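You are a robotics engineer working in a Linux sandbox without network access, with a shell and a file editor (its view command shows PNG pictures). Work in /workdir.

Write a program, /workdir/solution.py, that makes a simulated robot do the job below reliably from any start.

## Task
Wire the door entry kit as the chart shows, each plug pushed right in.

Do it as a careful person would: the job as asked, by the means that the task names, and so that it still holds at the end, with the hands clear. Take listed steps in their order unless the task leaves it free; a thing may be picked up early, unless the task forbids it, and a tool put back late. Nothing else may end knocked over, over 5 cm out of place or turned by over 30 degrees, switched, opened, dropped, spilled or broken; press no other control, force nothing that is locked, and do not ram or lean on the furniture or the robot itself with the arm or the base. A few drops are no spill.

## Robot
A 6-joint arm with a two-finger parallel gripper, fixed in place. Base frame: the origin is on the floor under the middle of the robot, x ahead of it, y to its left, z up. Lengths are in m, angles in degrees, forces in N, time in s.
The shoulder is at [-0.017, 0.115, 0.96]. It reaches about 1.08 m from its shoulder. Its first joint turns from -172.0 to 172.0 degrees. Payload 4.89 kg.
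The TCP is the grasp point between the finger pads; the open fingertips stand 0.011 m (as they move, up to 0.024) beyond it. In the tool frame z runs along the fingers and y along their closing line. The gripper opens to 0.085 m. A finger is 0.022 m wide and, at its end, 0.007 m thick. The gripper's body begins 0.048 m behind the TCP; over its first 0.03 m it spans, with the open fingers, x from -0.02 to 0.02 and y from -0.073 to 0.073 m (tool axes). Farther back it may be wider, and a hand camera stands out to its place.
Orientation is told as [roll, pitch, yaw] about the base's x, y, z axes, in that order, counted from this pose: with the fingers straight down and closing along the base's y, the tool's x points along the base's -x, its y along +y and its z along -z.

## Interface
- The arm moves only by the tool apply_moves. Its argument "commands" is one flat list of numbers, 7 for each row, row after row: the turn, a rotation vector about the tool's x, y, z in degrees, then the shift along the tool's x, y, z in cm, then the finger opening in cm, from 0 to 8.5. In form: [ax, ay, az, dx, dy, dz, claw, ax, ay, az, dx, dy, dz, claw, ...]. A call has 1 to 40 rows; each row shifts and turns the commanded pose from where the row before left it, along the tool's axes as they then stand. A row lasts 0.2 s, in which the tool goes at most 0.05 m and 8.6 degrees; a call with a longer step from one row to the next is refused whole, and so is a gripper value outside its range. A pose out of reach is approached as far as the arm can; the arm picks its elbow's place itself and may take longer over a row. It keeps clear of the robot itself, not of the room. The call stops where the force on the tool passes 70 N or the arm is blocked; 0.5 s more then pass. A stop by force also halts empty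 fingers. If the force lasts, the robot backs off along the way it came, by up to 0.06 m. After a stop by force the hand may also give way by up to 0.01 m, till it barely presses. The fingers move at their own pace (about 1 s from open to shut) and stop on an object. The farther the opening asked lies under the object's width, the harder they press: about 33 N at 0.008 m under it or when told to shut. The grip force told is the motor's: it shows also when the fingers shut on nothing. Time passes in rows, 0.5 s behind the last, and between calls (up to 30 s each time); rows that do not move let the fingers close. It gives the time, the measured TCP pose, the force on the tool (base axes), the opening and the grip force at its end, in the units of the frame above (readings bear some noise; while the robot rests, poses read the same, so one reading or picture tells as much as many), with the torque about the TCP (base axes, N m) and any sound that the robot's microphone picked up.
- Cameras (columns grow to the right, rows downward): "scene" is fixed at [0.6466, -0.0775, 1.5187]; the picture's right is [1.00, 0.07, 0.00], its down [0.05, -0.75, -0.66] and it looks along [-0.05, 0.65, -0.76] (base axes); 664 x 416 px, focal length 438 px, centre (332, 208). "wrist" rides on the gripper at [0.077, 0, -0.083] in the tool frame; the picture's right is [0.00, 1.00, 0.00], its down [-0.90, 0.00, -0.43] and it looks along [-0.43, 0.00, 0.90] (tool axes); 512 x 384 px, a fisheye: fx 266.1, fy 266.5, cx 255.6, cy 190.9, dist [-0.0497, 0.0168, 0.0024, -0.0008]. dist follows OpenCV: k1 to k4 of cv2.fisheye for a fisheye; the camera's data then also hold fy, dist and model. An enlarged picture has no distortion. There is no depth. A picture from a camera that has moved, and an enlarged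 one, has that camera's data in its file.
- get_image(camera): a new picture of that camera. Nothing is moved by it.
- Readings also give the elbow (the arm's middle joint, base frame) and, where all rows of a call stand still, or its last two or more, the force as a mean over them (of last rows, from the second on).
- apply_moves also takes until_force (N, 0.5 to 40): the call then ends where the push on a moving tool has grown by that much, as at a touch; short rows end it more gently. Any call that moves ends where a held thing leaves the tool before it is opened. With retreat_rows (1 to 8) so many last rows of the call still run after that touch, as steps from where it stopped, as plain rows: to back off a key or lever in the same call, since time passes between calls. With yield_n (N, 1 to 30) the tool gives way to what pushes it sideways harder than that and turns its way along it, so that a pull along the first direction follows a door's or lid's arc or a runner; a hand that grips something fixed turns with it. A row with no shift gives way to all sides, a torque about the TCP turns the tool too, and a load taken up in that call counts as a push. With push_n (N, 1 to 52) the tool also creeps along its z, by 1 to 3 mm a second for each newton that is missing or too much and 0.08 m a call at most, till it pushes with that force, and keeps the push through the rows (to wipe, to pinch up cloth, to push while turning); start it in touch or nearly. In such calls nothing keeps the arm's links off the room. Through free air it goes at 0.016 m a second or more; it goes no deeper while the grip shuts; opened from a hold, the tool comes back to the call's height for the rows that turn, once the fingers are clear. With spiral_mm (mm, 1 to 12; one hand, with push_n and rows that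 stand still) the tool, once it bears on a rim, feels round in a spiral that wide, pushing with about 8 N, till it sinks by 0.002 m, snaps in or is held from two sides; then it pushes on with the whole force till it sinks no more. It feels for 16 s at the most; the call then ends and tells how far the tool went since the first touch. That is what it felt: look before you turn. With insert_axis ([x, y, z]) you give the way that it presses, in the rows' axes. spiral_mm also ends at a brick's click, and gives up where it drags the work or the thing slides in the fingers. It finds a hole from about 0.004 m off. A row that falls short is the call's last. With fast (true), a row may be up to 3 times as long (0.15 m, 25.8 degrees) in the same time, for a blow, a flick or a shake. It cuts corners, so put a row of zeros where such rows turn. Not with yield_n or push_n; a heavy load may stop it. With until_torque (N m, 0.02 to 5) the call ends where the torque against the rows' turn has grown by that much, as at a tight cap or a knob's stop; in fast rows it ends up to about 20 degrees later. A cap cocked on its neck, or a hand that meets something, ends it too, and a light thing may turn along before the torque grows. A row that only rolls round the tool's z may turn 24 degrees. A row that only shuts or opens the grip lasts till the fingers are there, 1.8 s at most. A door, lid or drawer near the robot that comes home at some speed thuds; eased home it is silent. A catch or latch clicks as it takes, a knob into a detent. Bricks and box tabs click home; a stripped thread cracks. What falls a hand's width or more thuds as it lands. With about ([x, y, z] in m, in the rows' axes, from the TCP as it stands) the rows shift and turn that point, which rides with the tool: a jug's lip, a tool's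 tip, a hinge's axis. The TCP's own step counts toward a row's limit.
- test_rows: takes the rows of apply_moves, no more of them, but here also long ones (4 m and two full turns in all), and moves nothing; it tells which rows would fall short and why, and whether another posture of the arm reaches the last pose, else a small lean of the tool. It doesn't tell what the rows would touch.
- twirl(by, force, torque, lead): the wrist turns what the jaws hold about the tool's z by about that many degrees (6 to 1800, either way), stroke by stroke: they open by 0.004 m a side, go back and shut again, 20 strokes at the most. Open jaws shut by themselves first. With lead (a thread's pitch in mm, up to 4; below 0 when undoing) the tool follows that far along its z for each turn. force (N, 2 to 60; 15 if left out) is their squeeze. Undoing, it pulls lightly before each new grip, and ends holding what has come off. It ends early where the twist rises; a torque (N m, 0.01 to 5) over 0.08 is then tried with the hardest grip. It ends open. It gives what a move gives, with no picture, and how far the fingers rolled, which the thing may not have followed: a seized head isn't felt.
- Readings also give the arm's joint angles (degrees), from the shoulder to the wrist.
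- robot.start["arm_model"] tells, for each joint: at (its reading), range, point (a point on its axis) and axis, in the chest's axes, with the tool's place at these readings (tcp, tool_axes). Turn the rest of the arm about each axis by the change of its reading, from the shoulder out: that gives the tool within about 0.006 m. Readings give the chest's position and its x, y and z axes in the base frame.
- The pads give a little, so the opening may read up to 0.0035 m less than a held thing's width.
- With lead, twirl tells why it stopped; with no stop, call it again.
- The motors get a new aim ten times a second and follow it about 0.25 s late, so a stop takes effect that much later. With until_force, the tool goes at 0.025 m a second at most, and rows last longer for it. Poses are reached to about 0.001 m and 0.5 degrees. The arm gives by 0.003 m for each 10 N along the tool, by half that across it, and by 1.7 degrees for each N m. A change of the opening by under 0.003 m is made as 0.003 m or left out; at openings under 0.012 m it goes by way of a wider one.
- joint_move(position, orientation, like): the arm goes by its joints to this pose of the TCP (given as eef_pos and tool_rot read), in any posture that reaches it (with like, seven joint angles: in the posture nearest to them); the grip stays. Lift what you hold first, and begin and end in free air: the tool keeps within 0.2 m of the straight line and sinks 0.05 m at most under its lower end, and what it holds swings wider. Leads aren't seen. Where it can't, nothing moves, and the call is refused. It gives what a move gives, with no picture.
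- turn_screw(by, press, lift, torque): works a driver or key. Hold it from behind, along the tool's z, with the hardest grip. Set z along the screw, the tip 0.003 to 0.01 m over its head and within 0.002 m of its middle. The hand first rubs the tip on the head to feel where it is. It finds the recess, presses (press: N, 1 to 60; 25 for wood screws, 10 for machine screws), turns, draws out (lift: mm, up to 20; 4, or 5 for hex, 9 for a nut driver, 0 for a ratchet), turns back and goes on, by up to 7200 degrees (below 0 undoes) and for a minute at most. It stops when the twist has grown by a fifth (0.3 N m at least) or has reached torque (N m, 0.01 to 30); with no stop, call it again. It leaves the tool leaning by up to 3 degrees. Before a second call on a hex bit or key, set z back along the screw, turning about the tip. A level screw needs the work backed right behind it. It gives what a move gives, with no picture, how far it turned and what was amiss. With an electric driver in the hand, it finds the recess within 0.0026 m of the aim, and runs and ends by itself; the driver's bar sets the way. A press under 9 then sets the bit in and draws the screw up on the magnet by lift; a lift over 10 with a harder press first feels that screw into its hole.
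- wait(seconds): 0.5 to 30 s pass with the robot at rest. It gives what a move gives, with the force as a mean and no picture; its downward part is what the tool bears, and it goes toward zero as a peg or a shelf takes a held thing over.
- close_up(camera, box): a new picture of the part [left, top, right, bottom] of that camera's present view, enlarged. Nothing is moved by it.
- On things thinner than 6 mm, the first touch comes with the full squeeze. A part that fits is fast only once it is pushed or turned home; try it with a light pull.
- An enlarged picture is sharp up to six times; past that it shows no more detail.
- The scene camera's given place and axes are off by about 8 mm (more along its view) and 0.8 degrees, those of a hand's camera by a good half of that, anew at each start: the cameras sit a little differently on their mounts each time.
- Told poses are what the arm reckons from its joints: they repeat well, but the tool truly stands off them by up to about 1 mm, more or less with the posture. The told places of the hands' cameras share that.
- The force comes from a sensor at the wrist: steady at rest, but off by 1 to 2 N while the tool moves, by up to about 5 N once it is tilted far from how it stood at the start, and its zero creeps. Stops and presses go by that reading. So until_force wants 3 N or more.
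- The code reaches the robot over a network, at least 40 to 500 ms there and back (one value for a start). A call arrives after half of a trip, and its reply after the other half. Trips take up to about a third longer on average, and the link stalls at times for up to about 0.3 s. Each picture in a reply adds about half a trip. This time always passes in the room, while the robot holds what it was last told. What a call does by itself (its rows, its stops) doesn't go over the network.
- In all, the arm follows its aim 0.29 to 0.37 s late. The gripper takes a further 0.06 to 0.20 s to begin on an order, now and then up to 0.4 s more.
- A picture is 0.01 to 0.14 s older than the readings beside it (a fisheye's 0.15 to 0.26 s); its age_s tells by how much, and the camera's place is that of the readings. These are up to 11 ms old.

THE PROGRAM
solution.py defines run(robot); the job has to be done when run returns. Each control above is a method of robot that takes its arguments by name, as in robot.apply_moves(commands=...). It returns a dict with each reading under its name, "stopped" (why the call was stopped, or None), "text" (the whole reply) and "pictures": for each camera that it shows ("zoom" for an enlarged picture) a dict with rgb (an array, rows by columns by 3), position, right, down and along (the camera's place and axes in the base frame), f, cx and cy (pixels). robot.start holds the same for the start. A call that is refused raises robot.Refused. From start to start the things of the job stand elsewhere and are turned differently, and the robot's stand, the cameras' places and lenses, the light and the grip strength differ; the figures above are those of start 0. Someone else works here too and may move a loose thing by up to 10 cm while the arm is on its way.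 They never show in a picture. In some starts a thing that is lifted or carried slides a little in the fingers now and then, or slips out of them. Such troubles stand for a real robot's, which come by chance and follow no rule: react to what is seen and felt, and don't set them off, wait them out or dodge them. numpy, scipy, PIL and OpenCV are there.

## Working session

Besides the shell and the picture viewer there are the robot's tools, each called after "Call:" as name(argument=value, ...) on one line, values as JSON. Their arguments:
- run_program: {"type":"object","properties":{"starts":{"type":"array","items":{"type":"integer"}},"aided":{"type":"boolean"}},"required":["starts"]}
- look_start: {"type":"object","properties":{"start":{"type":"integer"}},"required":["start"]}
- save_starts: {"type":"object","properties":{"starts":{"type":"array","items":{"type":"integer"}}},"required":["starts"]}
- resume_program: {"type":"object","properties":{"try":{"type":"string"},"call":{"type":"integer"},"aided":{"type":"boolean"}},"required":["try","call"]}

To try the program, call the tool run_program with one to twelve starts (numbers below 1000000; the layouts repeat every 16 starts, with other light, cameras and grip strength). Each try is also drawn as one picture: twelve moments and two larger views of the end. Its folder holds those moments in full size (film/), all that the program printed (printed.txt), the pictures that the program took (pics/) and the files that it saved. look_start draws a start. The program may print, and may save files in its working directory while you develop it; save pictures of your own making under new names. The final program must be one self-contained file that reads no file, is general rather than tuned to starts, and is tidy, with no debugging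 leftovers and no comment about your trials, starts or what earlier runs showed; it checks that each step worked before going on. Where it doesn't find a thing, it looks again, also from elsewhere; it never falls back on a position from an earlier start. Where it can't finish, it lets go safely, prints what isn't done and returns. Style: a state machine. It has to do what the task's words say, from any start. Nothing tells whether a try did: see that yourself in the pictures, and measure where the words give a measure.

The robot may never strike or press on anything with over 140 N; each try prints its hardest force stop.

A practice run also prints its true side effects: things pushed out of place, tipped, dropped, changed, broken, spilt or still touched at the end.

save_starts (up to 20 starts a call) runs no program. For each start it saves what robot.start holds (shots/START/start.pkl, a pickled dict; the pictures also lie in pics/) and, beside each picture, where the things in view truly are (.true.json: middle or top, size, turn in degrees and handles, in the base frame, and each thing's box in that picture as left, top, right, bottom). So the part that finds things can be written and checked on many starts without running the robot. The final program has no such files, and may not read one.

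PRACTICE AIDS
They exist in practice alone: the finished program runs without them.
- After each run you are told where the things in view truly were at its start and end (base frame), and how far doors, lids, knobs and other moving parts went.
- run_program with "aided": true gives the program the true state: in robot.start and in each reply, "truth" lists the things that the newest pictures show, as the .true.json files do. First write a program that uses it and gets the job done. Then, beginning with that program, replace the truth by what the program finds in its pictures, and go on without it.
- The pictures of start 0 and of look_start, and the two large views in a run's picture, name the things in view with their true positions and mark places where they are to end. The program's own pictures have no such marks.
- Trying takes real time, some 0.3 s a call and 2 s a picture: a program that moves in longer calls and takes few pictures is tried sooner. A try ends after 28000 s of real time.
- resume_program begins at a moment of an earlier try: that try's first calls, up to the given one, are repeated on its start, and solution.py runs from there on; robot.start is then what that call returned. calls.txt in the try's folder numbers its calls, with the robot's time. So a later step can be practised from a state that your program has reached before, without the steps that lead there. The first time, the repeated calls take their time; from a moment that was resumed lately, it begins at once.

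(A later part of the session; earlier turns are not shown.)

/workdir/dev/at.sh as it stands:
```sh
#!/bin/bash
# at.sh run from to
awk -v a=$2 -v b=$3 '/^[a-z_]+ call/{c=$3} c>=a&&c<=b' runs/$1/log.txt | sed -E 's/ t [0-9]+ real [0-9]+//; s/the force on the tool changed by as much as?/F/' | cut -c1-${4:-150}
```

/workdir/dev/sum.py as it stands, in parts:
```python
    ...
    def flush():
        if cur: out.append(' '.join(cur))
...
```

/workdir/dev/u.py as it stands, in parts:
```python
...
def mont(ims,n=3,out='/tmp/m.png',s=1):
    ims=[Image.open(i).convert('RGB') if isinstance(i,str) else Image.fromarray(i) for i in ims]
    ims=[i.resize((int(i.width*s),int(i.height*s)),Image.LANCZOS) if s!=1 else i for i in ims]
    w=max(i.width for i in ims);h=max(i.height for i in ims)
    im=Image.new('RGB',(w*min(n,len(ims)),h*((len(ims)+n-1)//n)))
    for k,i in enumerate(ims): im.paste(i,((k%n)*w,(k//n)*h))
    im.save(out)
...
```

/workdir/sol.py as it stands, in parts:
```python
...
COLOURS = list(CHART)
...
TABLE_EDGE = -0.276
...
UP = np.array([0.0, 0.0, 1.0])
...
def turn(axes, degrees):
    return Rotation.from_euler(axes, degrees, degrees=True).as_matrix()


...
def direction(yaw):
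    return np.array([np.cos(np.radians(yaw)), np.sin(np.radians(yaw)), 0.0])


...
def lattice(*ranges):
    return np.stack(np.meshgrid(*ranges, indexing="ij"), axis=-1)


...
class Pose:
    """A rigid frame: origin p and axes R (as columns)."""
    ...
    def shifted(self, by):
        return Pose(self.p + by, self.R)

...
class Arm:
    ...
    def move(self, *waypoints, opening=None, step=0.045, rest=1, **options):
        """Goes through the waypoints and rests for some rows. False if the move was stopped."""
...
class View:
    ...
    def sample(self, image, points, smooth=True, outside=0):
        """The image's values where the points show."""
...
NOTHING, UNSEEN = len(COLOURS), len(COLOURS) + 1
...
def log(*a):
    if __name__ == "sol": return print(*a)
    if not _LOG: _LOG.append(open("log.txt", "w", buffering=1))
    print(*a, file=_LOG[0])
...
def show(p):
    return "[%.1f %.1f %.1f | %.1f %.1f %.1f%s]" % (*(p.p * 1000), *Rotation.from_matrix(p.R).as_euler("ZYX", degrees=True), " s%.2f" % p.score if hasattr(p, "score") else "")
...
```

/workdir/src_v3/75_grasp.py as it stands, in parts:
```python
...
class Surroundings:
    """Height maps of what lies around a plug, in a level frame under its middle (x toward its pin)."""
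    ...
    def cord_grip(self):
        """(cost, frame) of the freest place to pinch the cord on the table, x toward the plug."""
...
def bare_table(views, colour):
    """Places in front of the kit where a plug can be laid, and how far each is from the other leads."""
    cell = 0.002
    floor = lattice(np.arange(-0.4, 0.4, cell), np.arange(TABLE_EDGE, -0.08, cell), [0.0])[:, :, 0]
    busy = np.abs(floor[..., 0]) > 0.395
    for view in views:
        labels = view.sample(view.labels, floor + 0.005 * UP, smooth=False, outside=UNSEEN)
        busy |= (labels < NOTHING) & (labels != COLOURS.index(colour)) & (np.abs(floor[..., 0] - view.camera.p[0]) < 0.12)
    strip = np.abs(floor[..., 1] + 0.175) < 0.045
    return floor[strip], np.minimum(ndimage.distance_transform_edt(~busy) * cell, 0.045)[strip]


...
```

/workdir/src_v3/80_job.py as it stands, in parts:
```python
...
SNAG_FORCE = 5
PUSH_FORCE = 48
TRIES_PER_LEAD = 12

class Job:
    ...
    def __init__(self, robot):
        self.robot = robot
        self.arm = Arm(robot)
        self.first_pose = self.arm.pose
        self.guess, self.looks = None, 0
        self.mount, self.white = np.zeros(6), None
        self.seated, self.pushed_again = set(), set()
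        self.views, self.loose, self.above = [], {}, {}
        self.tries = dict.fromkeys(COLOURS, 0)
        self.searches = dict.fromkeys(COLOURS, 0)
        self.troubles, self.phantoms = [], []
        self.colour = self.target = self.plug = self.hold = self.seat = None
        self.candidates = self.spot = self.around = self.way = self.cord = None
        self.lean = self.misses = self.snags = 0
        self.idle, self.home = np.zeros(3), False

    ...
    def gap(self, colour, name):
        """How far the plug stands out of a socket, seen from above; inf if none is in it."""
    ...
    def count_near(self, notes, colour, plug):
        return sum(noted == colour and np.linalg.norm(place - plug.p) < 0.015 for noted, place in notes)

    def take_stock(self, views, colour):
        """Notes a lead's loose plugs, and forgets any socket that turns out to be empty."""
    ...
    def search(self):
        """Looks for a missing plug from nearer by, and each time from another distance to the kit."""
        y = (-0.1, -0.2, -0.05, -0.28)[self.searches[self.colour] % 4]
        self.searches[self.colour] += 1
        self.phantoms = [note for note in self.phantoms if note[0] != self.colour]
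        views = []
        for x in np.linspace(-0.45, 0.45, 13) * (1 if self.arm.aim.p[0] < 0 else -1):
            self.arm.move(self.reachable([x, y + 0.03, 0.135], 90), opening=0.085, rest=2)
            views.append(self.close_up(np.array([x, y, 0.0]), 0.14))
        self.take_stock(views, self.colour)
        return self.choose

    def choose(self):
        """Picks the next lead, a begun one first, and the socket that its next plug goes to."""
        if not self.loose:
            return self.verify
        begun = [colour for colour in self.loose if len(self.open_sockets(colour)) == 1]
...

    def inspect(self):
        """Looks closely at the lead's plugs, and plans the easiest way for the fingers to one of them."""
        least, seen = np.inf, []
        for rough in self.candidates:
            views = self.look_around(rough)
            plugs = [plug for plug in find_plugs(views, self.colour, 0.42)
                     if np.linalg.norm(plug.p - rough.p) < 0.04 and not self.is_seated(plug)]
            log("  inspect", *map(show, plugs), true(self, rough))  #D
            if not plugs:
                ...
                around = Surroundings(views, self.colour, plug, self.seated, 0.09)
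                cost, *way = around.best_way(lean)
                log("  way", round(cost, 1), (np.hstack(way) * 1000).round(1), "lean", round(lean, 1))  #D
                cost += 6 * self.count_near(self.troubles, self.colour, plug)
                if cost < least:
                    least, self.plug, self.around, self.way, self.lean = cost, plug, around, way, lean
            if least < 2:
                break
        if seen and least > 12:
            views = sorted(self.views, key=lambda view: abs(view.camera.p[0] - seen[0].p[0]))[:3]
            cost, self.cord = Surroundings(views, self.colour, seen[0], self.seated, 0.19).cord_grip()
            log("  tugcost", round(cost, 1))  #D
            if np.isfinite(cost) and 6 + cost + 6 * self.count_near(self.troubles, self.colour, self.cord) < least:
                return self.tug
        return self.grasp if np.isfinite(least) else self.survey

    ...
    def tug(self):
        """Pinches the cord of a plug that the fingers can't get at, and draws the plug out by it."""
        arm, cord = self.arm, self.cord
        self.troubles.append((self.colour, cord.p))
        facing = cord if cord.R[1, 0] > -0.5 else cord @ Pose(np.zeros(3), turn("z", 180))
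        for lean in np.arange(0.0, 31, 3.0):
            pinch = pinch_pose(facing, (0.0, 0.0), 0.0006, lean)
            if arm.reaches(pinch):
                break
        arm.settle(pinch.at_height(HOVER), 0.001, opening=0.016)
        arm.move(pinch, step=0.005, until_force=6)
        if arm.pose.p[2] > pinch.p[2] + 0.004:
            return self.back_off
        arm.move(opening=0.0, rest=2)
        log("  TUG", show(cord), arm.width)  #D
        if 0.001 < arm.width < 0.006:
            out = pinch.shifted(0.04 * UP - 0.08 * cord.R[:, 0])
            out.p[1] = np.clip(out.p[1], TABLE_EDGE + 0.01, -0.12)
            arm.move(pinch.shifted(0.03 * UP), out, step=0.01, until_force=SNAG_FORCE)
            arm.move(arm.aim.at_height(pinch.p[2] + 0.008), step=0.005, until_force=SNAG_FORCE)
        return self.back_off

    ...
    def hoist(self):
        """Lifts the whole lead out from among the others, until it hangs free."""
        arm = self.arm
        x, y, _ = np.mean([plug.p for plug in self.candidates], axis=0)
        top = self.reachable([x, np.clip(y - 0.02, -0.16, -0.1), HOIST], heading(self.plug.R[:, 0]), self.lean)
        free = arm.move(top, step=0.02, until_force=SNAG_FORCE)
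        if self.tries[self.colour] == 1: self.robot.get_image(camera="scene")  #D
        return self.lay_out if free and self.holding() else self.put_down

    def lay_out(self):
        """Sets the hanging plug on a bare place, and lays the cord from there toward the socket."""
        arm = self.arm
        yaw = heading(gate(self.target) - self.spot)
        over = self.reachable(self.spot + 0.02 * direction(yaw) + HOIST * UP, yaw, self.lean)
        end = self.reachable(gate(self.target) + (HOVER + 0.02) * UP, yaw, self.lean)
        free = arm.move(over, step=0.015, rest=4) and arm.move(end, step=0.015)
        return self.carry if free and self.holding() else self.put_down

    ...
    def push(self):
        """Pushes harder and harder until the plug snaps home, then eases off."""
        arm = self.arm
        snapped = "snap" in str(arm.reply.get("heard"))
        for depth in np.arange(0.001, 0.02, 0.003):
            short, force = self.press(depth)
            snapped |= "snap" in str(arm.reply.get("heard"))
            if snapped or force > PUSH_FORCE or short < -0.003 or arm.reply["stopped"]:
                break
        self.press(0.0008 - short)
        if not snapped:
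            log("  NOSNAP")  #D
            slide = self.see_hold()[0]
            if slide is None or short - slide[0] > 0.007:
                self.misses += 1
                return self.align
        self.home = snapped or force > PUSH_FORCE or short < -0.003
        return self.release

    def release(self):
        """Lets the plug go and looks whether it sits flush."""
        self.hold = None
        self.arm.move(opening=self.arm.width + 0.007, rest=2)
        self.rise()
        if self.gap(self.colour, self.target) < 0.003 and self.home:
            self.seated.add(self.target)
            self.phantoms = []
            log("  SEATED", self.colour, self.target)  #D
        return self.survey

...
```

View /tmp/m.png

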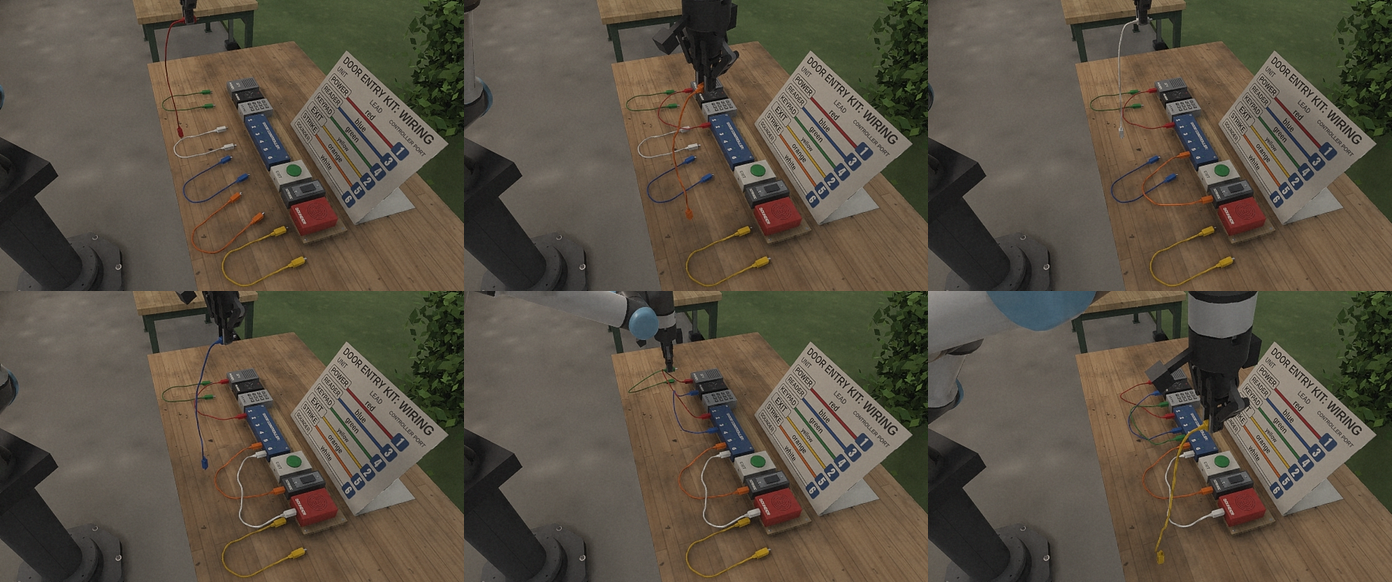

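```bash
cd /workdir && cat > /tmp/p.py <<'E'
from dev.ed import sub
f='src/80_job.py'
sub(f,'self.spot + 0.02 * direction(yaw)','self.spot + 0.045 * direction(yaw)')
sub('src/75_grasp.py','np.abs(floor[..., 1] + 0.175) < 0.045','np.abs(floor[..., 1] + 0.167) < 0.042')
sub(f,'TRIES_PER_LEAD = 12','TRIES_PER_LEAD = 16')
sub(f,'''            out = pinch.shifted(0.04 * UP - 0.08 * cord.R[:, 0])
''','''            swing = 0.0 if facing is cord else 60 * np.sign(cord.R[0, 0])
            out = Pose(pinch.p + 0.04 * UP - 0.08 * cord.R[:, 0], turn("z", swing) @ pinch.R)
''')
sub(f,'''        free = arm.move(top, step=0.02, until_force=SNAG_FORCE)
        if self.tries[self.colour] == 1: self.robot.get_image(camera="scene")  #D
''','''        free = arm.move(top, step=0.02, until_force=SNAG_FORCE + min(self.tries[self.colour], 7))
        self.robot.get_image(camera="scene")  #D
''')
sub(f,'''        self.home = snapped or force > PUSH_FORCE or short < -0.003
        return self.release
''','''        self.snapped, self.pushed_hard = snapped, force > PUSH_FORCE or short < -0.003
        return self.release
''')
sub(f,'''"""Lets the plug go and looks whether it sits flush."""''','''"""Lets the plug go. It counts as in if it snapped, or sits flush after a hard push."""''')
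sub(f,'if self.gap(self.colour, self.target) < 0.003 and self.home:','if self.snapped or self.pushed_hard and self.gap(self.colour, self.target) < 0.003:')
sub(f,'self.idle, self.home = np.zeros(3), False','self.idle, self.snapped, self.pushed_hard = np.zeros(3), False, False')
sub(f,'''        self.take_stock(views, self.colour)
        return self.choose
''','''        self.take_stock(views, self.colour)
        if self.loose.get(self.colour) == []:
            end = cord_end(self.views, self.colour, at_edge=self.searches[self.colour] % 2)
            if end is not None and np.isfinite(self.plan_tug(end)):
                return self.tug
        return self.choose
''')
sub(f,'''        if seen and least > 12:
            views = sorted(self.views, key=lambda view: abs(view.camera.p[0] - seen[0].p[0]))[:3]
            cost, self.cord = Surroundings(views, self.colour, seen[0], self.seated, 0.19).cord_grip()
            log("  tugcost", round(cost, 1))  #D
            if np.isfinite(cost) and 6 + cost + 6 * self.count_near(self.troubles, self.colour, self.cord) < least:
                return self.tug
''','''        if seen and least > 12 and self.plan_tug(seen[0]) < least:
            return self.tug
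''')
sub(f,'''    def inspect(self):''','''    def plan_tug(self, plug):
        """Picks a place on the cord by which to draw a plug out, and gives the trouble of that."""
        views = sorted(self.views, key=lambda view: abs(view.camera.p[0] - plug.p[0]))[:3]
        cost, self.cord = Surroundings(views, self.colour, plug, self.seated, 0.19).cord_grip()
        log("  tugcost", round(cost, 1))  #D
        return cost if self.cord is None else cost + 6 + 6 * self.count_near(self.troubles, self.colour, self.cord)

    def inspect(self):''')
open('src/65_cord.py','a').write('''def cord_end(views, colour, at_edge):
    """Where a cord leads off the table's edge, or else comes nearest the kit; x points that way."""
    floor = lattice(np.arange(-0.45, 0.45, 0.002), np.arange(TABLE_EDGE, -0.03, 0.002), [0.003]).reshape(-1, 3)
    votes = sum(view.sample(view.labels, floor, smooth=False, outside=UNSEEN) == COLOURS.index(colour) for view in views)
    cord = floor[votes >= 2]
    if not len(cord):
        return None
    if at_edge and cord[:, 1].min() < TABLE_EDGE + 0.02:
        return Pose(cord[cord[:, 1].argmin()], turn("z", -90))
    return Pose(cord[cord[:, 1].argmax()], turn("z", 90))


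''')
E
PYTHONPATH=. python3 /tmp/p.py && python3 dev/build.py debug && python3 dev/build.py debug sol.py && python3 -c "
from dev.data import *
V=views('runs/013_start11',range(11,16))
for c in COLOURS: print(c,show(cord_end(V,c,1)),show(cord_end(V,c,0)))"
```

```text
red [-138.0 -276.0 3.0 | -90.0 0.0 0.0] [-68.0 -136.0 3.0 | 90.0 0.0 0.0]
blue [100.0 -258.0 3.0 | -90.0 0.0 0.0] [98.0 -58.0 3.0 | 90.0 0.0 0.0]
green [-320.0 -258.0 3.0 | -90.0 0.0 0.0] [-358.0 -60.0 3.0 | 90.0 0.0 0.0]
yellow [294.0 -30.0 3.0 | 90.0 0.0 0.0] [294.0 -30.0 3.0 | 90.0 0.0 0.0]
orange [258.0 -266.0 3.0 | -90.0 0.0 0.0] [248.0 -66.0 3.0 | 90.0 0.0 0.0]
white [98.0 -52.0 3.0 | 90.0 0.0 0.0] [98.0 -52.0 3.0 | 90.0 0.0 0.0]
```

Call:
run_program(starts=[16,18,20,21,23,24,25,26,28,29,30,31], aided=true)

```text
start 16: the program ran to its end; ended at 1415 s after 703 calls; force stops 0; side effects: none; picture: runs/015_start16/film.png
truly, at the start (base frame, m): red lead middle [0.415, 0.615, 0.744]; red plug middle [0.489, 0.715, 0.747], turned -57.0 degrees; red plug middle [0.523, 0.629, 0.747], turned -52.0 degrees; blue lead middle [0.584, 0.486, 0.746]; blue plug middle [0.608, 0.575, 0.747], turned -21.0 degrees; blue plug middle [0.692, 0.543, 0.747], turned -21.0 degrees; green lead middle [0.37, 0.687, 0.744]; green plug middle [0.391, 0.807, 0.747], turned -29.0 degrees; green plug middle [0.463, 0.748, 0.747], turned -29.0 degrees; yellow lead middle [0.738, 0.216, 0.743]; yellow plug middle [0.726, 0.332, 0.747], turned -17.0 degrees; yellow plug middle [0.812, 0.306, 0.747], turned -17.0 degrees; orange lead middle [0.494, 0.425, 0.742]; orange plug middle [0.592, 0.487, 0.747], turned -81.0 degrees; orange plug middle [0.606, 0.398, 0.747], turned -81.0 degrees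; white lead middle [0.481, 0.555, 0.744]
truly, at the end (base frame, m): red lead middle [0.436, 0.707, 0.764]; red plug middle [0.426, 0.85, 0.775], turned -45.0 degrees; red plug middle [0.575, 0.703, 0.774], turned -45.0 degrees; blue lead middle [0.474, 0.68, 0.767]; blue plug middle [0.479, 0.798, 0.774], turned -45.0 degrees; blue plug middle [0.625, 0.651, 0.774], turned -47.0 degrees; green lead middle [0.511, 0.626, 0.758]; green plug middle [0.528, 0.748, 0.773], turned -45.0 degrees; green plug middle [0.651, 0.625, 0.773], turned -45.0 degrees; yellow lead middle [0.607, 0.538, 0.759]; yellow plug middle [0.601, 0.677, 0.774], turned -45.0 degrees; yellow plug middle [0.751, 0.527, 0.775], turned -45.0 degrees; orange lead middle [0.717, 0.502, 0.754]; orange plug middle [0.8, 0.478, 0.774], turned -45.0 degrees; orange plug middle [0.676, 0.6, 0.774], turned -45.0 degrees; white lead middle [0.712, 0.446, 0.752]
All six leads are wired.

start 18: the program ran to its end; ended at 1077 s after 601 calls; force stops 0; side effects: none; picture: runs/015_start18/film.png
truly, at the start (base frame, m): red lead middle [0.406, 0.506, 0.741]; red plug middle [0.408, 0.629, 0.747], turned -22.0 degrees; red plug middle [0.491, 0.579, 0.749], turned -22.0 degrees; blue lead middle [0.52, 0.537, 0.744]; blue plug middle [0.548, 0.657, 0.747], turned -43.0 degrees; blue plug middle [0.611, 0.593, 0.747], turned -45.0 degrees; green lead middle [0.368, 0.699, 0.743]; green plug middle [0.34, 0.812, 0.747], turned -9.0 degrees; green plug middle [0.429, 0.799, 0.747], turned -9.0 degrees; yellow lead middle [0.592, 0.306, 0.741]; yellow plug middle [0.677, 0.386, 0.747], turned -68.0 degrees; yellow plug middle [0.708, 0.302, 0.747], turned -69.0 degrees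; orange lead middle [0.613, 0.424, 0.743]; orange plug middle [0.656, 0.532, 0.747], turned -44.0 degrees; orange plug middle [0.72, 0.469, 0.747], turned -44.0 degrees; white lead middle [0.477, 0.573, 0.743]
truly, at the end (base frame, m): red lead middle [0.436, 0.717, 0.755]; red plug middle [0.575, 0.703, 0.774], turned -45.0 degrees; red plug middle [0.427, 0.851, 0.774], turned -45.0 degrees; blue lead middle [0.507, 0.658, 0.752]; blue plug middle [0.626, 0.651, 0.773], turned -44.0 degrees; blue plug middle [0.479, 0.798, 0.774], turned -45.0 degrees; green lead middle [0.519, 0.66, 0.766]; green plug middle [0.651, 0.626, 0.774], turned -46.0 degrees; green plug middle [0.529, 0.749, 0.775], turned -45.0 degrees; yellow lead middle [0.611, 0.534, 0.758]; yellow plug middle [0.601, 0.677, 0.775], turned -45.0 degrees; yellow plug middle [0.75, 0.527, 0.774], turned -45.0 degrees; orange lead middle [0.669, 0.471, 0.752]; orange plug middle [0.677, 0.6, 0.774], turned -44.0 degrees; orange plug middle [0.8, 0.478, 0.774], turned -45.0 degrees; white lead middle [0.732, 0.432, 0.76]
All six leads are wired.

start 20: the program ran to its end; ended at 1565 s after 780 calls; force stops 1, the hardest at 91 N; side effects: none; picture: runs/015_start20/film.png
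truly, at the start (base frame, m): red lead middle [0.418, 0.551, 0.743]; red plug middle [0.476, 0.651, 0.747], turned -53.0 degrees; red plug middle [0.53, 0.58, 0.747], turned -53.0 degrees; blue lead middle [0.567, 0.435, 0.744]; blue plug middle [0.612, 0.542, 0.747], turned -46.0 degrees; blue plug middle [0.675, 0.477, 0.747], turned -46.0 degrees; green lead middle [0.362, 0.712, 0.743]; green plug middle [0.428, 0.808, 0.747], turned -58.0 degrees; green plug middle [0.477, 0.732, 0.747], turned -58.0 degrees; yellow lead middle [0.811, 0.236, 0.743]; yellow plug middle [0.887, 0.323, 0.747], turned -64.0 degrees; yellow plug middle [0.927, 0.242, 0.747], turned -64.0 degrees; orange lead middle [0.629, 0.344, 0.743]; orange plug middle [0.701, 0.435, 0.747], turned -61.0 degrees; orange plug middle [0.744, 0.356, 0.747], turned -61.0 degrees; white lead middle [0.543, 0.471, 0.743]
truly, at the end (base frame, m): red lead middle [0.507, 0.639, 0.755]; red plug middle [0.498, 0.78, 0.774], turned -44.0 degrees; red plug middle [0.646, 0.632, 0.774], turned -46.0 degrees; blue lead middle [0.564, 0.582, 0.761]; blue plug middle [0.55, 0.727, 0.774], turned -43.0 degrees; blue plug middle [0.696, 0.581, 0.774], turned -47.0 degrees; green lead middle [0.589, 0.549, 0.758]; green plug middle [0.599, 0.678, 0.774], turned -45.0 degrees; green plug middle [0.722, 0.556, 0.774], turned -45.0 degrees; yellow lead middle [0.68, 0.495, 0.769]; yellow plug middle [0.82, 0.456, 0.773], turned -46.0 degrees; yellow plug middle [0.671, 0.606, 0.774], turned -45.0 degrees; orange lead middle [0.738, 0.401, 0.752]; orange plug middle [0.748, 0.53, 0.774], turned -44.0 degrees; orange plug middle [0.87, 0.406, 0.774], turned -46.0 degrees; white lead middle [0.797, 0.361,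 0.762]
All six leads are wired.

start 21: the program ran to its end; ended at 929 s after 494 calls; force stops 0; side effects: none; picture: runs/015_start21/film.png
truly, at the start (base frame, m): red lead middle [0.371, 0.59, 0.744]; red plug middle [0.429, 0.692, 0.747], turned -50.0 degrees; red plug middle [0.481, 0.622, 0.747], turned -53.0 degrees; blue lead middle [0.531, 0.399, 0.743]; blue plug middle [0.589, 0.5, 0.747], turned -53.0 degrees; blue plug middle [0.643, 0.428, 0.747], turned -53.0 degrees; green lead middle [0.374, 0.612, 0.743]; green plug middle [0.393, 0.72, 0.747], turned -39.0 degrees; green plug middle [0.479, 0.677, 0.747], turned -36.0 degrees; yellow lead middle [0.636, 0.233, 0.743]; yellow plug middle [0.667, 0.345, 0.747], turned -38.0 degrees; yellow plug middle [0.737, 0.289, 0.747], turned -38.0 degrees; orange lead middle [0.658, 0.342, 0.743]; orange plug middle [0.734, 0.43, 0.747], turned -64.0 degrees; orange plug middle [0.774, 0.349, 0.747], turned -64.0 degrees; white lead middle [0.487, 0.437, 0.744]
truly, at the end (base frame, m): red lead middle [0.437, 0.639, 0.754]; red plug middle [0.427, 0.78, 0.774], turned -44.0 degrees; red plug middle [0.575, 0.632, 0.774], turned -46.0 degrees; blue lead middle [0.501, 0.586, 0.759]; blue plug middle [0.626, 0.58, 0.774], turned -44.0 degrees; blue plug middle [0.479, 0.728, 0.774], turned -46.0 degrees; green lead middle [0.556, 0.555, 0.765]; green plug middle [0.652, 0.555, 0.774], turned 65.0 degrees; green plug middle [0.529, 0.679, 0.774], turned -45.0 degrees; yellow lead middle [0.607, 0.479, 0.755]; yellow plug middle [0.751, 0.457, 0.774], turned -45.0 degrees; yellow plug middle [0.601, 0.607, 0.774], turned -46.0 degrees; orange lead middle [0.692, 0.393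, 0.765]; orange plug middle [0.8, 0.407, 0.775], turned 47.0 degrees; orange plug middle [0.677, 0.53, 0.774], turned -45.0 degrees; white lead middle [0.726, 0.367, 0.754]
All six leads are wired.

start 23: the program ran to its end; ended at 1007 s after 492 calls; force stops 0; side effects: none; picture: runs/015_start23/film.png
truly, at the start (base frame, m): red lead middle [0.367, 0.511, 0.741]; red plug middle [0.4, 0.621, 0.747], turned -41.0 degrees; red plug middle [0.471, 0.565, 0.747], turned -40.0 degrees; blue lead middle [0.555, 0.466, 0.743]; blue plug middle [0.598, 0.574, 0.747], turned -45.0 degrees; blue plug middle [0.662, 0.511, 0.747], turned -45.0 degrees; green lead middle [0.313, 0.611, 0.742]; green plug middle [0.306, 0.727, 0.747], turned -19.0 degrees; green plug middle [0.391, 0.697, 0.747], turned -19.0 degrees; yellow lead middle [0.743, 0.206, 0.743]; yellow plug middle [0.718, 0.32, 0.747], turned -10.0 degrees; yellow plug middle [0.807, 0.304, 0.747], turned -10.0 degrees; orange lead middle [0.633, 0.326, 0.743]; orange plug middle [0.644, 0.441, 0.747], turned -28.0 degrees; orange plug middle [0.723, 0.399, 0.747], turned -28.0 degrees; white lead middle [0.441, 0.549, 0.743]
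truly, at the end (base frame, m): red lead middle [0.438, 0.738, 0.754]; red plug middle [0.575, 0.703, 0.774], turned -45.0 degrees; red plug middle [0.426, 0.851, 0.774], turned -46.0 degrees; blue lead middle [0.486, 0.659, 0.754]; blue plug middle [0.479, 0.799, 0.774], turned -44.0 degrees; blue plug middle [0.625, 0.651, 0.774], turned -45.0 degrees; green lead middle [0.553, 0.66, 0.761]; green plug middle [0.651, 0.626, 0.774], turned -45.0 degrees; green plug middle [0.528, 0.75, 0.774], turned -46.0 degrees; yellow lead middle [0.608, 0.554, 0.761]; yellow plug middle [0.75, 0.528, 0.774], turned -45.0 degrees; yellow plug middle [0.6, 0.677, 0.775], turned -45.0 degrees; orange lead middle [0.667, 0.47, 0.755]; orange plug middle [0.676, 0.6, 0.774], turned -44.0 degrees; orange plug middle [0.8, 0.478, 0.774], turned -46.0 degrees; white lead middle [0.711, 0.434, 0.756]
All six leads are wired.

start 24: the program ran to its end; ended at 986 s after 550 calls; force stops 0; side effects: none; picture: runs/015_start24/film.png
truly, at the start (base frame, m): red lead middle [0.445, 0.562, 0.744]; red plug middle [0.477, 0.674, 0.747], turned -39.0 degrees; red plug middle [0.547, 0.617, 0.747], turned -39.0 degrees; blue lead middle [0.562, 0.399, 0.744]; blue plug middle [0.571, 0.515, 0.747], turned -29.0 degrees; blue plug middle [0.649, 0.475, 0.747], turned -26.0 degrees; green lead middle [0.36, 0.518, 0.743]; green plug middle [0.364, 0.634, 0.747], turned -25.0 degrees; green plug middle [0.446, 0.596, 0.747], turned -25.0 degrees; yellow lead middle [0.779, 0.172, 0.743]; yellow plug middle [0.847, 0.268, 0.747], turned -58.0 degrees; yellow plug middle [0.893, 0.191, 0.747], turned -58.0 degrees; orange lead middle [0.693, 0.238, 0.743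]; orange plug middle [0.723, 0.349, 0.747], turned -36.0 degrees; orange plug middle [0.796, 0.295, 0.747], turned -38.0 degrees; white lead middle [0.592, 0.42, 0.743]
truly, at the end (base frame, m): red lead middle [0.47, 0.605, 0.755]; red plug middle [0.462, 0.745, 0.774], turned -44.0 degrees; red plug middle [0.61, 0.596, 0.774], turned -46.0 degrees; blue lead middle [0.516, 0.558, 0.758]; blue plug middle [0.515, 0.692, 0.774], turned 29.0 degrees; blue plug middle [0.661, 0.545, 0.774], turned -17.0 degrees; green lead middle [0.552, 0.516, 0.756]; green plug middle [0.563, 0.643, 0.775], turned -45.0 degrees; green plug middle [0.687, 0.52, 0.774], turned -45.0 degrees; yellow lead middle [0.647, 0.429, 0.757]; yellow plug middle [0.636, 0.57, 0.775], turned -45.0 degrees; yellow plug middle [0.786, 0.421, 0.774], turned -46.0 degrees; orange lead middle [0.701, 0.365, 0.759]; orange plug middle [0.712, 0.494, 0.774], turned -45.0 degrees; orange plug middle [0.836, 0.372, 0.774], turned -45.0 degrees; white lead middle [0.766, 0.328, 0.755]
All six leads are wired.

start 25: the program ran to its end; ended at 931 s after 487 calls; force stops 0; side effects: none; picture: runs/015_start25/film.png
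truly, at the start (base frame, m): red lead middle [0.345, 0.419, 0.743]; red plug middle [0.375, 0.531, 0.747], turned -38.0 degrees; red plug middle [0.446, 0.476, 0.747], turned -38.0 degrees; blue lead middle [0.489, 0.428, 0.743]; blue plug middle [0.513, 0.542, 0.747], turned -35.0 degrees; blue plug middle [0.587, 0.49, 0.747], turned -35.0 degrees; green lead middle [0.243, 0.706, 0.743]; green plug middle [0.288, 0.813, 0.747], turned -46.0 degrees; green plug middle [0.351, 0.749, 0.747], turned -46.0 degrees; yellow lead middle [0.779, 0.156, 0.743]; yellow plug middle [0.751, 0.269, 0.747], turned -9.0 degrees; yellow plug middle [0.84, 0.255, 0.747], turned -9.0 degrees; orange lead middle [0.547, 0.297, 0.743]; orange plug middle [0.575, 0.41, 0.747], turned -37.0 degrees; orange plug middle [0.647, 0.356, 0.747], turned -37.0 degrees; white lead middle [0.406, 0.435, 0.744]
truly, at the end (base frame, m): red lead middle [0.398, 0.606, 0.755]; red plug middle [0.391, 0.744, 0.774], turned -44.0 degrees; red plug middle [0.539, 0.596, 0.774], turned -46.0 degrees; blue lead middle [0.452, 0.561, 0.754]; blue plug middle [0.59, 0.544, 0.774], turned -44.0 degrees; blue plug middle [0.443, 0.692, 0.774], turned -46.0 degrees; green lead middle [0.51, 0.508, 0.761]; green plug middle [0.616, 0.52, 0.774], turned -45.0 degrees; green plug middle [0.493, 0.643, 0.775], turned -45.0 degrees; yellow lead middle [0.575, 0.429, 0.758]; yellow plug middle [0.565, 0.571, 0.775], turned -45.0 degrees; yellow plug middle [0.714, 0.421, 0.774], turned -46.0 degrees; orange lead middle [0.632, 0.364, 0.754]; orange plug middle [0.642, 0.494, 0.774], turned -44.0 degrees; orange plug middle [0.764, 0.371, 0.774], turned -46.0 degrees; white lead middle [0.681, 0.329,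 0.756]
All six leads are wired.

start 26: the program ran to its end; ended at 1190 s after 697 calls; force stops 0; side effects: none; picture: runs/015_start26/film.png
truly, at the start (base frame, m): red lead middle [0.283, 0.681, 0.744]; red plug middle [0.381, 0.754, 0.747], turned -73.0 degrees; red plug middle [0.391, 0.665, 0.747], turned -72.0 degrees; blue lead middle [0.523, 0.541, 0.744]; blue plug middle [0.591, 0.634, 0.747], turned -59.0 degrees; blue plug middle [0.639, 0.557, 0.747], turned -60.0 degrees; green lead middle [0.273, 0.683, 0.745]; green plug middle [0.21, 0.777, 0.747], turned 2.0 degrees; green plug middle [0.337, 0.801, 0.747], turned -10.0 degrees; yellow lead middle [0.61, 0.291, 0.741]; yellow plug middle [0.643, 0.402, 0.747], turned -40.0 degrees; yellow plug middle [0.713, 0.345, 0.747], turned -40.0 degrees; orange lead middle [0.489, 0.451, 0.744]; orange plug middle [0.556, 0.547, 0.747], turned -57.0 degrees; orange plug middle [0.604, 0.469, 0.747], turned -58.0 degrees; white lead middle [0.456, 0.608, 0.744]
truly, at the end (base frame, m): red lead middle [0.421, 0.766, 0.767]; red plug middle [0.391, 0.886, 0.775], turned 135.0 degrees; red plug middle [0.54, 0.738, 0.774], turned -123.0 degrees; blue lead middle [0.451, 0.694, 0.759]; blue plug middle [0.591, 0.687, 0.774], turned 135.0 degrees; blue plug middle [0.443, 0.834, 0.774], turned 135.0 degrees; green lead middle [0.483, 0.656, 0.755]; green plug middle [0.493, 0.784, 0.774], turned -44.0 degrees; green plug middle [0.616, 0.662, 0.774], turned -45.0 degrees; yellow lead middle [0.573, 0.578, 0.76]; yellow plug middle [0.715, 0.562, 0.774], turned -45.0 degrees; yellow plug middle [0.565, 0.712, 0.774], turned -45.0 degrees; orange lead middle [0.632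, 0.504, 0.755]; orange plug middle [0.641, 0.635, 0.774], turned -44.0 degrees; orange plug middle [0.764, 0.512, 0.774], turned -45.0 degrees; white lead middle [0.542, 0.514, 0.749]
Not done: white lead to SOUNDER

start 28: the program ran to its end; ended at 1122 s after 561 calls; force stops 0; side effects: none; picture: runs/015_start28/film.png
truly, at the start (base frame, m): red lead middle [0.473, 0.503, 0.743]; red plug middle [0.492, 0.619, 0.747], turned -33.0 degrees; red plug middle [0.568, 0.569, 0.747], turned -34.0 degrees; blue lead middle [0.575, 0.42, 0.743]; blue plug middle [0.643, 0.519, 0.747], turned -55.0 degrees; blue plug middle [0.686, 0.439, 0.747], turned -57.0 degrees; green lead middle [0.374, 0.529, 0.744]; green plug middle [0.435, 0.629, 0.747], turned -53.0 degrees; green plug middle [0.488, 0.554, 0.747], turned -56.0 degrees; yellow lead middle [0.705, 0.189, 0.743]; yellow plug middle [0.769, 0.286, 0.747], turned -55.0 degrees; yellow plug middle [0.818, 0.213, 0.747], turned -57.0 degrees; orange lead middle [0.633, 0.275, 0.743]; orange plug middle [0.688, 0.387, 0.747], turned -43.0 degrees; orange plug middle [0.732, 0.311, 0.747], turned -44.0 degrees; white lead middle [0.567, 0.446, 0.744]
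truly, at the end (base frame, m): red lead middle [0.525, 0.605, 0.763]; red plug middle [0.646, 0.561, 0.774], turned -45.0 degrees; red plug middle [0.497, 0.71, 0.773], turned -46.0 degrees; blue lead middle [0.556, 0.526, 0.754]; blue plug middle [0.697, 0.51, 0.774], turned -45.0 degrees; blue plug middle [0.55, 0.657, 0.774], turned -45.0 degrees; green lead middle [0.631, 0.497, 0.763]; green plug middle [0.723, 0.485, 0.774], turned -45.0 degrees; green plug middle [0.599, 0.608, 0.774], turned -46.0 degrees; yellow lead middle [0.681, 0.391, 0.765]; yellow plug middle [0.67, 0.535, 0.773], turned -46.0 degrees; yellow plug middle [0.82, 0.386, 0.774], turned -47.0 degrees; orange lead middle [0.789, 0.353, 0.765]; orange plug middle [0.871, 0.336, 0.774], turned -45.0 degrees; orange plug middle [0.747, 0.459, 0.774], turned -45.0 degrees; white lead middle [0.781, 0.295, 0.754]
All six leads are wired.

start 29: the program ran to its end; ended at 866 s after 491 calls; force stops 0; side effects: none; picture: runs/015_start29/film.png
truly, at the start (base frame, m): red lead middle [0.43, 0.468, 0.744]; red plug middle [0.478, 0.574, 0.747], turned -47.0 degrees; red plug middle [0.539, 0.508, 0.747], turned -47.0 degrees; blue lead middle [0.594, 0.359, 0.743]; blue plug middle [0.644, 0.467, 0.747], turned -50.0 degrees; blue plug middle [0.707, 0.388, 0.747], turned -50.0 degrees; green lead middle [0.3, 0.682, 0.743]; green plug middle [0.356, 0.784, 0.747], turned -52.0 degrees; green plug middle [0.412, 0.714, 0.747], turned -52.0 degrees; yellow lead middle [0.695, 0.188, 0.743]; yellow plug middle [0.744, 0.294, 0.747], turned -43.0 degrees; yellow plug middle [0.803, 0.228, 0.747], turned -48.0 degrees; orange lead middle [0.679, 0.309, 0.744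]; orange plug middle [0.672, 0.426, 0.747], turned -18.0 degrees; orange plug middle [0.757, 0.395, 0.747], turned -19.0 degrees; white lead middle [0.508, 0.479, 0.743]
truly, at the end (base frame, m): red lead middle [0.487, 0.604, 0.753]; red plug middle [0.611, 0.596, 0.773], turned -43.0 degrees; red plug middle [0.462, 0.745, 0.774], turned -46.0 degrees; blue lead middle [0.523, 0.568, 0.757]; blue plug middle [0.662, 0.545, 0.774], turned -44.0 degrees; blue plug middle [0.514, 0.692, 0.774], turned -46.0 degrees; green lead middle [0.573, 0.556, 0.767]; green plug middle [0.687, 0.52, 0.774], turned -45.0 degrees; green plug middle [0.564, 0.643, 0.774], turned -45.0 degrees; yellow lead middle [0.647, 0.426, 0.758]; yellow plug middle [0.635, 0.57, 0.774], turned -45.0 degrees; yellow plug middle [0.785, 0.42, 0.774], turned -45.0 degrees; orange lead middle [0.703, 0.365, 0.754]; orange plug middle [0.713, 0.495, 0.774], turned -45.0 degrees; orange plug middle [0.835, 0.372, 0.774], turned -46.0 degrees; white lead middle [0.747, 0.328, 0.755]
All six leads are wired.

start 30: the program ran to its end; ended at 1033 s after 514 calls; force stops 0; side effects: none; picture: runs/015_start30/film.png
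truly, at the start (base frame, m): red lead middle [0.294, 0.509, 0.743]; red plug middle [0.344, 0.614, 0.747], turned -48.0 degrees; red plug middle [0.404, 0.547, 0.747], turned -48.0 degrees; blue lead middle [0.504, 0.355, 0.744]; blue plug middle [0.552, 0.461, 0.747], turned -47.0 degrees; blue plug middle [0.613, 0.395, 0.747], turned -47.0 degrees; green lead middle [0.296, 0.638, 0.743]; green plug middle [0.338, 0.742, 0.747], turned -41.0 degrees; green plug middle [0.407, 0.683, 0.747], turned -41.0 degrees; yellow lead middle [0.698, 0.1, 0.743]; yellow plug middle [0.692, 0.216, 0.747], turned -20.0 degrees; yellow plug middle [0.777, 0.186, 0.747], turned -20.0 degrees; orange lead middle [0.576, 0.346, 0.743]; orange plug middle [0.608, 0.458, 0.747], turned -39.0 degrees; orange plug middle [0.678, 0.401, 0.747], turned -39.0 degrees; white lead middle [0.444, 0.461, 0.743]
truly, at the end (base frame, m): red lead middle [0.408, 0.608, 0.758]; red plug middle [0.539, 0.596, 0.774], turned -45.0 degrees; red plug middle [0.391, 0.745, 0.774], turned -46.0 degrees; blue lead middle [0.45, 0.554, 0.754]; blue plug middle [0.444, 0.692, 0.774], turned -44.0 degrees; blue plug middle [0.591, 0.546, 0.774], turned -45.0 degrees; green lead middle [0.483, 0.535, 0.766]; green plug middle [0.616, 0.52, 0.775], turned -45.0 degrees; green plug middle [0.493, 0.643, 0.774], turned -56.0 degrees; yellow lead middle [0.572, 0.432, 0.757]; yellow plug middle [0.565, 0.57, 0.774], turned -45.0 degrees; yellow plug middle [0.715, 0.421, 0.775], turned -45.0 degrees; orange lead middle [0.673, 0.411, 0.756]; orange plug middle [0.764, 0.371, 0.774], turned -45.0 degrees; orange plug middle [0.641, 0.494, 0.774], turned -45.0 degrees; white lead middle [0.688, 0.33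, 0.754]
All six leads are wired.

start 31: the program ran to its end; ended at 1002 s after 494 calls; force stops 0; side effects: none; picture: runs/015_start31/film.png
truly, at the start (base frame, m): red lead middle [0.341, 0.465, 0.744]; red plug middle [0.357, 0.581, 0.747], turned -31.0 degrees; red plug middle [0.434, 0.534, 0.747], turned -32.0 degrees; blue lead middle [0.491, 0.405, 0.744]; blue plug middle [0.537, 0.511, 0.747], turned -46.0 degrees; blue plug middle [0.599, 0.446, 0.747], turned -46.0 degrees; green lead middle [0.122, 0.67, 0.743]; green plug middle [0.22, 0.733, 0.747], turned -80.0 degrees; green plug middle [0.235, 0.644, 0.747], turned -80.0 degrees; yellow lead middle [0.592, 0.209, 0.743]; yellow plug middle [0.675, 0.29, 0.747], turned -68.0 degrees; yellow plug middle [0.708, 0.206, 0.747], turned -68.0 degrees; orange lead middle [0.468, 0.321, 0.742]; orange plug middle [0.513, 0.428, 0.747], turned -45.0 degrees; orange plug middle [0.576, 0.364, 0.747], turned -46.0 degrees; white lead middle [0.374, 0.469, 0.743]
truly, at the end (base frame, m): red lead middle [0.362, 0.641, 0.755]; red plug middle [0.355, 0.779, 0.774], turned -44.0 degrees; red plug middle [0.504, 0.632, 0.774], turned -46.0 degrees; blue lead middle [0.413, 0.59, 0.756]; blue plug middle [0.408, 0.728, 0.774], turned -45.0 degrees; blue plug middle [0.555, 0.581, 0.774], turned -45.0 degrees; green lead middle [0.45, 0.546, 0.756]; green plug middle [0.458, 0.679, 0.774], turned -45.0 degrees; green plug middle [0.58, 0.556, 0.774], turned -45.0 degrees; yellow lead middle [0.545, 0.463, 0.761]; yellow plug middle [0.68, 0.457, 0.774], turned 79.0 degrees; yellow plug middle [0.53, 0.606, 0.774], turned -45.0 degrees; orange lead middle [0.599, 0.397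, 0.755]; orange plug middle [0.606, 0.53, 0.774], turned -45.0 degrees; orange plug middle [0.728, 0.406, 0.774], turned -46.0 degrees; white lead middle [0.654, 0.365, 0.756]
All six leads are wired.
```

```bash
cd /workdir && python3 dev/sum.py '015_*' | cut -c1-900
```

```text
== 015_start16 finish call 702 pic 234 t 1412 real 1689 | All six leads are wired. | Fmax 21.4 grip ['30.0']
    o:5, o:STR, b:REA slid[1.2, 3.8, -0.0]T[-0.3, -0.1, -0.5] 90@119/41 feel-3.1, b:3, w:SOU, w:6, g:KEY, g:4, r:1 <S 4: F b>@334/106 put_down@336/107 <S 4: F b>@336/107 back_off@338/107, r:1 <S 3: F b>@369/119 put_down@371/120 <S 3: F b>@371/120 back_off@373/120, r:1 <S 3: F b>@404/132 put_down@406/133 <S 3: F b>@406/133 <S 23: F>@406/133 back_off@408/133, r:1 <S 4: F b>@438/145 put_down@440/146 <S 4: F b>@440/146 back_off@442/146, r:1 <S 3: F b>@473/158 put_down@475/159 <S 3: F b>@475/159 back_off@477/159, r:1 <S 3: F b>@508/171 put_down@510/172 <S 3: F b>@510/172 back_off@512/172, r:1, r:POW, y:2, y:EXI
== 015_start18 finish call 600 pic 195 t 1075 real 1289 | All six leads are wired. | Fmax 21.9 grip ['24.5']
    r:1, r:POW, o:5, o:STR, w:6, w:SOU width0.0189 back_off@241/78, w:SOU width0.0191 back_off@265/87, w:SOU width0.0191 put_down@293/97 back_off@295/97, w:SOU, b:REA, b:3, g:4, g:KEY tug@453/147 back_off@459/147, g:KEY, y:EXI, y:2
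== 015_start20 finish call 779 pic 266 t 1562 real 1779 | All six leads are wired. | Fmax 22.3 grip ['38.3']
    r:1, r:POW, b:3, b:REA, o:5 <S 2: F b>@181/61 put_down@182/61 back_off@184/61, o:5, o:STR, y:2, y:EXI, w:6 <S 4: F b>@364/118 put_down@366/119 <S 5: F b>@366/119 back_off@368/119 <S 4: the>@369/119, w:6 <S 5: F b>@399/131 put_down@400/131 <S 17: F>@400/131 back_off@402/131, w:6 <HEARD thud>@433/143 <S 2: the held thing left the t>@433/143 put_down@435/144 LOST@435/144 back_off@435/144, w:6 <S 3: F b>@465/156 put_down@467/157 <S 4: F b>@467/157 back_off@469/157, w:6 <S 3: F b>@494/166 put_down@496/167 <S 3: F b>@496/167 back_off@498/167 <STOP  of 6 [-0.5 -6.7  5.3] [>@499/167, w:6 <S 3: F b>@529/179 put_down@531/180 <S 3: F b>@531/180 back_off@533/180 <STOP  of 6 [ 0.8 -7.1  5.4] [->@534/180, w:6 tug@557/191 back_off@563/191, w:6 <HEARD thud>@587/200 <S 3: the held thing left the t>@587/200 put_down@589/201 LOST@589/201 back_off@589/201, w:6, w:SOU, g:KEY, g:4
== 015_start21 finish call 493 pic 156 t 927 real 1129 | All six leads are wired. | Fmax 21.7 grip ['27.7']
    r:1, r:POW, w:6, w:SOU, b:REA, b:3, g:KEY, g:4, y:EXI, y:2, o:5, o:STR
== 015_start23 finish call 491 pic 156 t 1003 real 1148 | All six leads are wired. | Fmax 20.9 grip ['40.5']
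    r:1, r:POW, o:5, o:STR, w:SOU, w:6, b:REA, b:3, g:4, g:KEY, y:EXI, y:2
== 015_start24 finish call 549 pic 176 t 983 real 1187 | All six leads are wired. | Fmax 19.7 grip ['38.7']
    r:POW, r:1, w:6, w:SOU, b:REA, b:3, g:KEY w11.7 w11.0 back_off@264/85, g:KEY w12.1 w12.9 tug@288/96 back_off@293/96, g:KEY, g:4, y:EXI, y:2, o:5, o:STR
== 015_start25 finish call 486 pic 156 t 928 real 1080 | All six leads are wired. | Fmax 19.8 grip ['34.9']
    o:5, o:STR, w:6, w:SOU, b:3, b:REA, r:POW, r:1, g:KEY, g:4, y:EXI, y:2
== 015_start26 finish call 696 pic 265 t 1188 real 1361 | Not done: white lead to SOUNDER | Fmax 17.9 grip ['33.6']
    o:5, o:STR, w:6, w:SOU, w:SOU, w:SOU, w:SOU, w:SOU, w:SOU, w:SOU, w:SOU <STOP  of 6 [ 7.9  2.5 -0.9] [->@263/109, w:SOU, w:SOU, w:SOU, w:SOU, w:SOU, w:SOU, w:SOU, g:KEY, g:4, r:1, r:POW, b:3, b:REA, y:EXI, y:2
== 015_start28 finish call 560 pic 182 t 1119 real 1332 | All six leads are wired. | Fmax 20.7 grip ['33.8']
    w:6 slid[-3.3, -1.8, -0.0]@48/20 feel0.4, w:SOU, g:KEY, g:4, r:1, r:POW, b:3, b:REA, y:EXI, y:2, o:STR <S 3: F b>@412/130 put_down@414/131 <S 4: F b>@414/131 back_off@416/131, o:STR <S 2: F b>@441/140 put_down@443/141 <S 3: F b>@443/141 back_off@445/141, o:5 slid[3.9, 6.6, 0.7]T[0.7, 4.7, 0.3] 90@482/154 feel-1.4, o:STR
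== 015_start29 finish call 490 pic 159 t 863 real 1105 | All six leads are wired. | Fmax 21.4 grip ['34.6']
    r:POW, r:1, o:5, o:STR, w:SOU, w:6, b:3, b:REA, g:4, g:KEY, y:EXI, y:2
== 015_start30 finish call 513 pic 164 t 1030 real 1159 | All six leads are wired. | Fmax 18.9 grip ['31.6']
    w:6, w:SOU, r:POW, r:1, b:REA, b:3, g:4, g:KEY, o:STR, o:5 tug@366/116 back_off@371/116, o:5, y:2, y:EXI
== 015_start31 finish call 493 pic 156 t 999 real 1101 | All six leads are wired. | Fmax 19.5 grip ['39.4']
    r:POW, r:1, w:6, w:SOU, b:REA, b:3, g:4, g:KEY, o:STR, o:5, y:2, y:EXI
```

```bash
cd /workdir && dev/at.sh 015_start26 96 165 | grep -v "^   [a-z]\|call\|press" | cut -c1-140; echo; dev/at.sh 015_start20 350 370 | grep -v "^   [a-z]" | cut -c1-140;  python3 -c "
from dev.u import *
mont([pic('runs/015_start26',i) for i in (46,50)]+[pic('runs/015_start20',i) for i in (117,119,122,130)]+[pic('runs/015_start16',i) for i in (105,110,118)],3,s=0.7)"
```

```text
  SEATED orange STRIKE
order (('white', 'red', 'blue', 'green', 'yellow'), np.float64(6.3)) {'red': {'green'}, 'blue': {'orange', 'white'}, 'green': {'red'}, 'whit
CHOOSE white port 6 [ 0.348 -0.126  0.   ]
  inspect [-119.0 -66.0 7.3 | 97.8 -0.3 -0.1 s1.00] 
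  way 0.0 [-2.   0.  -2.  23.   1.6] lean 0.3
  between [-118.8 -66.9 7.3 | 97.9 -0.3 0.0] 1.0
  grip 0.0141 33.5 0
  hold [89.3 -36.4 34.4 | 90.1 -0.1 0.0] [-0.9  1.   0.1] 
  socket [-0.2  0.   0.5]
  SEATED white port 6
CHOOSE white SOUNDER None
  inspect [184.9 -176.0 11.8 | -102.3 10.7 4.2 s0.78] 
  tugcost inf
CHOOSE white SOUNDER None
  inspect [185.0 -176.0 11.9 | -102.0 10.2 4.2 s1.00] 
  tugcost inf

grasp call 358 pic 117
  between [-0.8 -97.2 7.6 | 88.1 -1.1 -1.6] 0.85
  grip 0.014 38.9 -2
lift call 363 pic 118
hoist call 364 pic 118
STOP row 4: F of 18 [  39.    14.3 -283.9] [-1.4  2.4 -3.9]
put_down call 366 pic 119
  PUTDOWN [-0.012 -0.152  0.   ]
STOP row 5: F of 9 [ 2.8 38.  28.2] [-2.1  2.8 -2.5]
back_off call 368 pic 119
survey call 369 pic 119
STOP row 4: the force on the tool passed its limit at  of 10 [264.2  33.3 -64.8] [18.9  9.3 -6.7]
```

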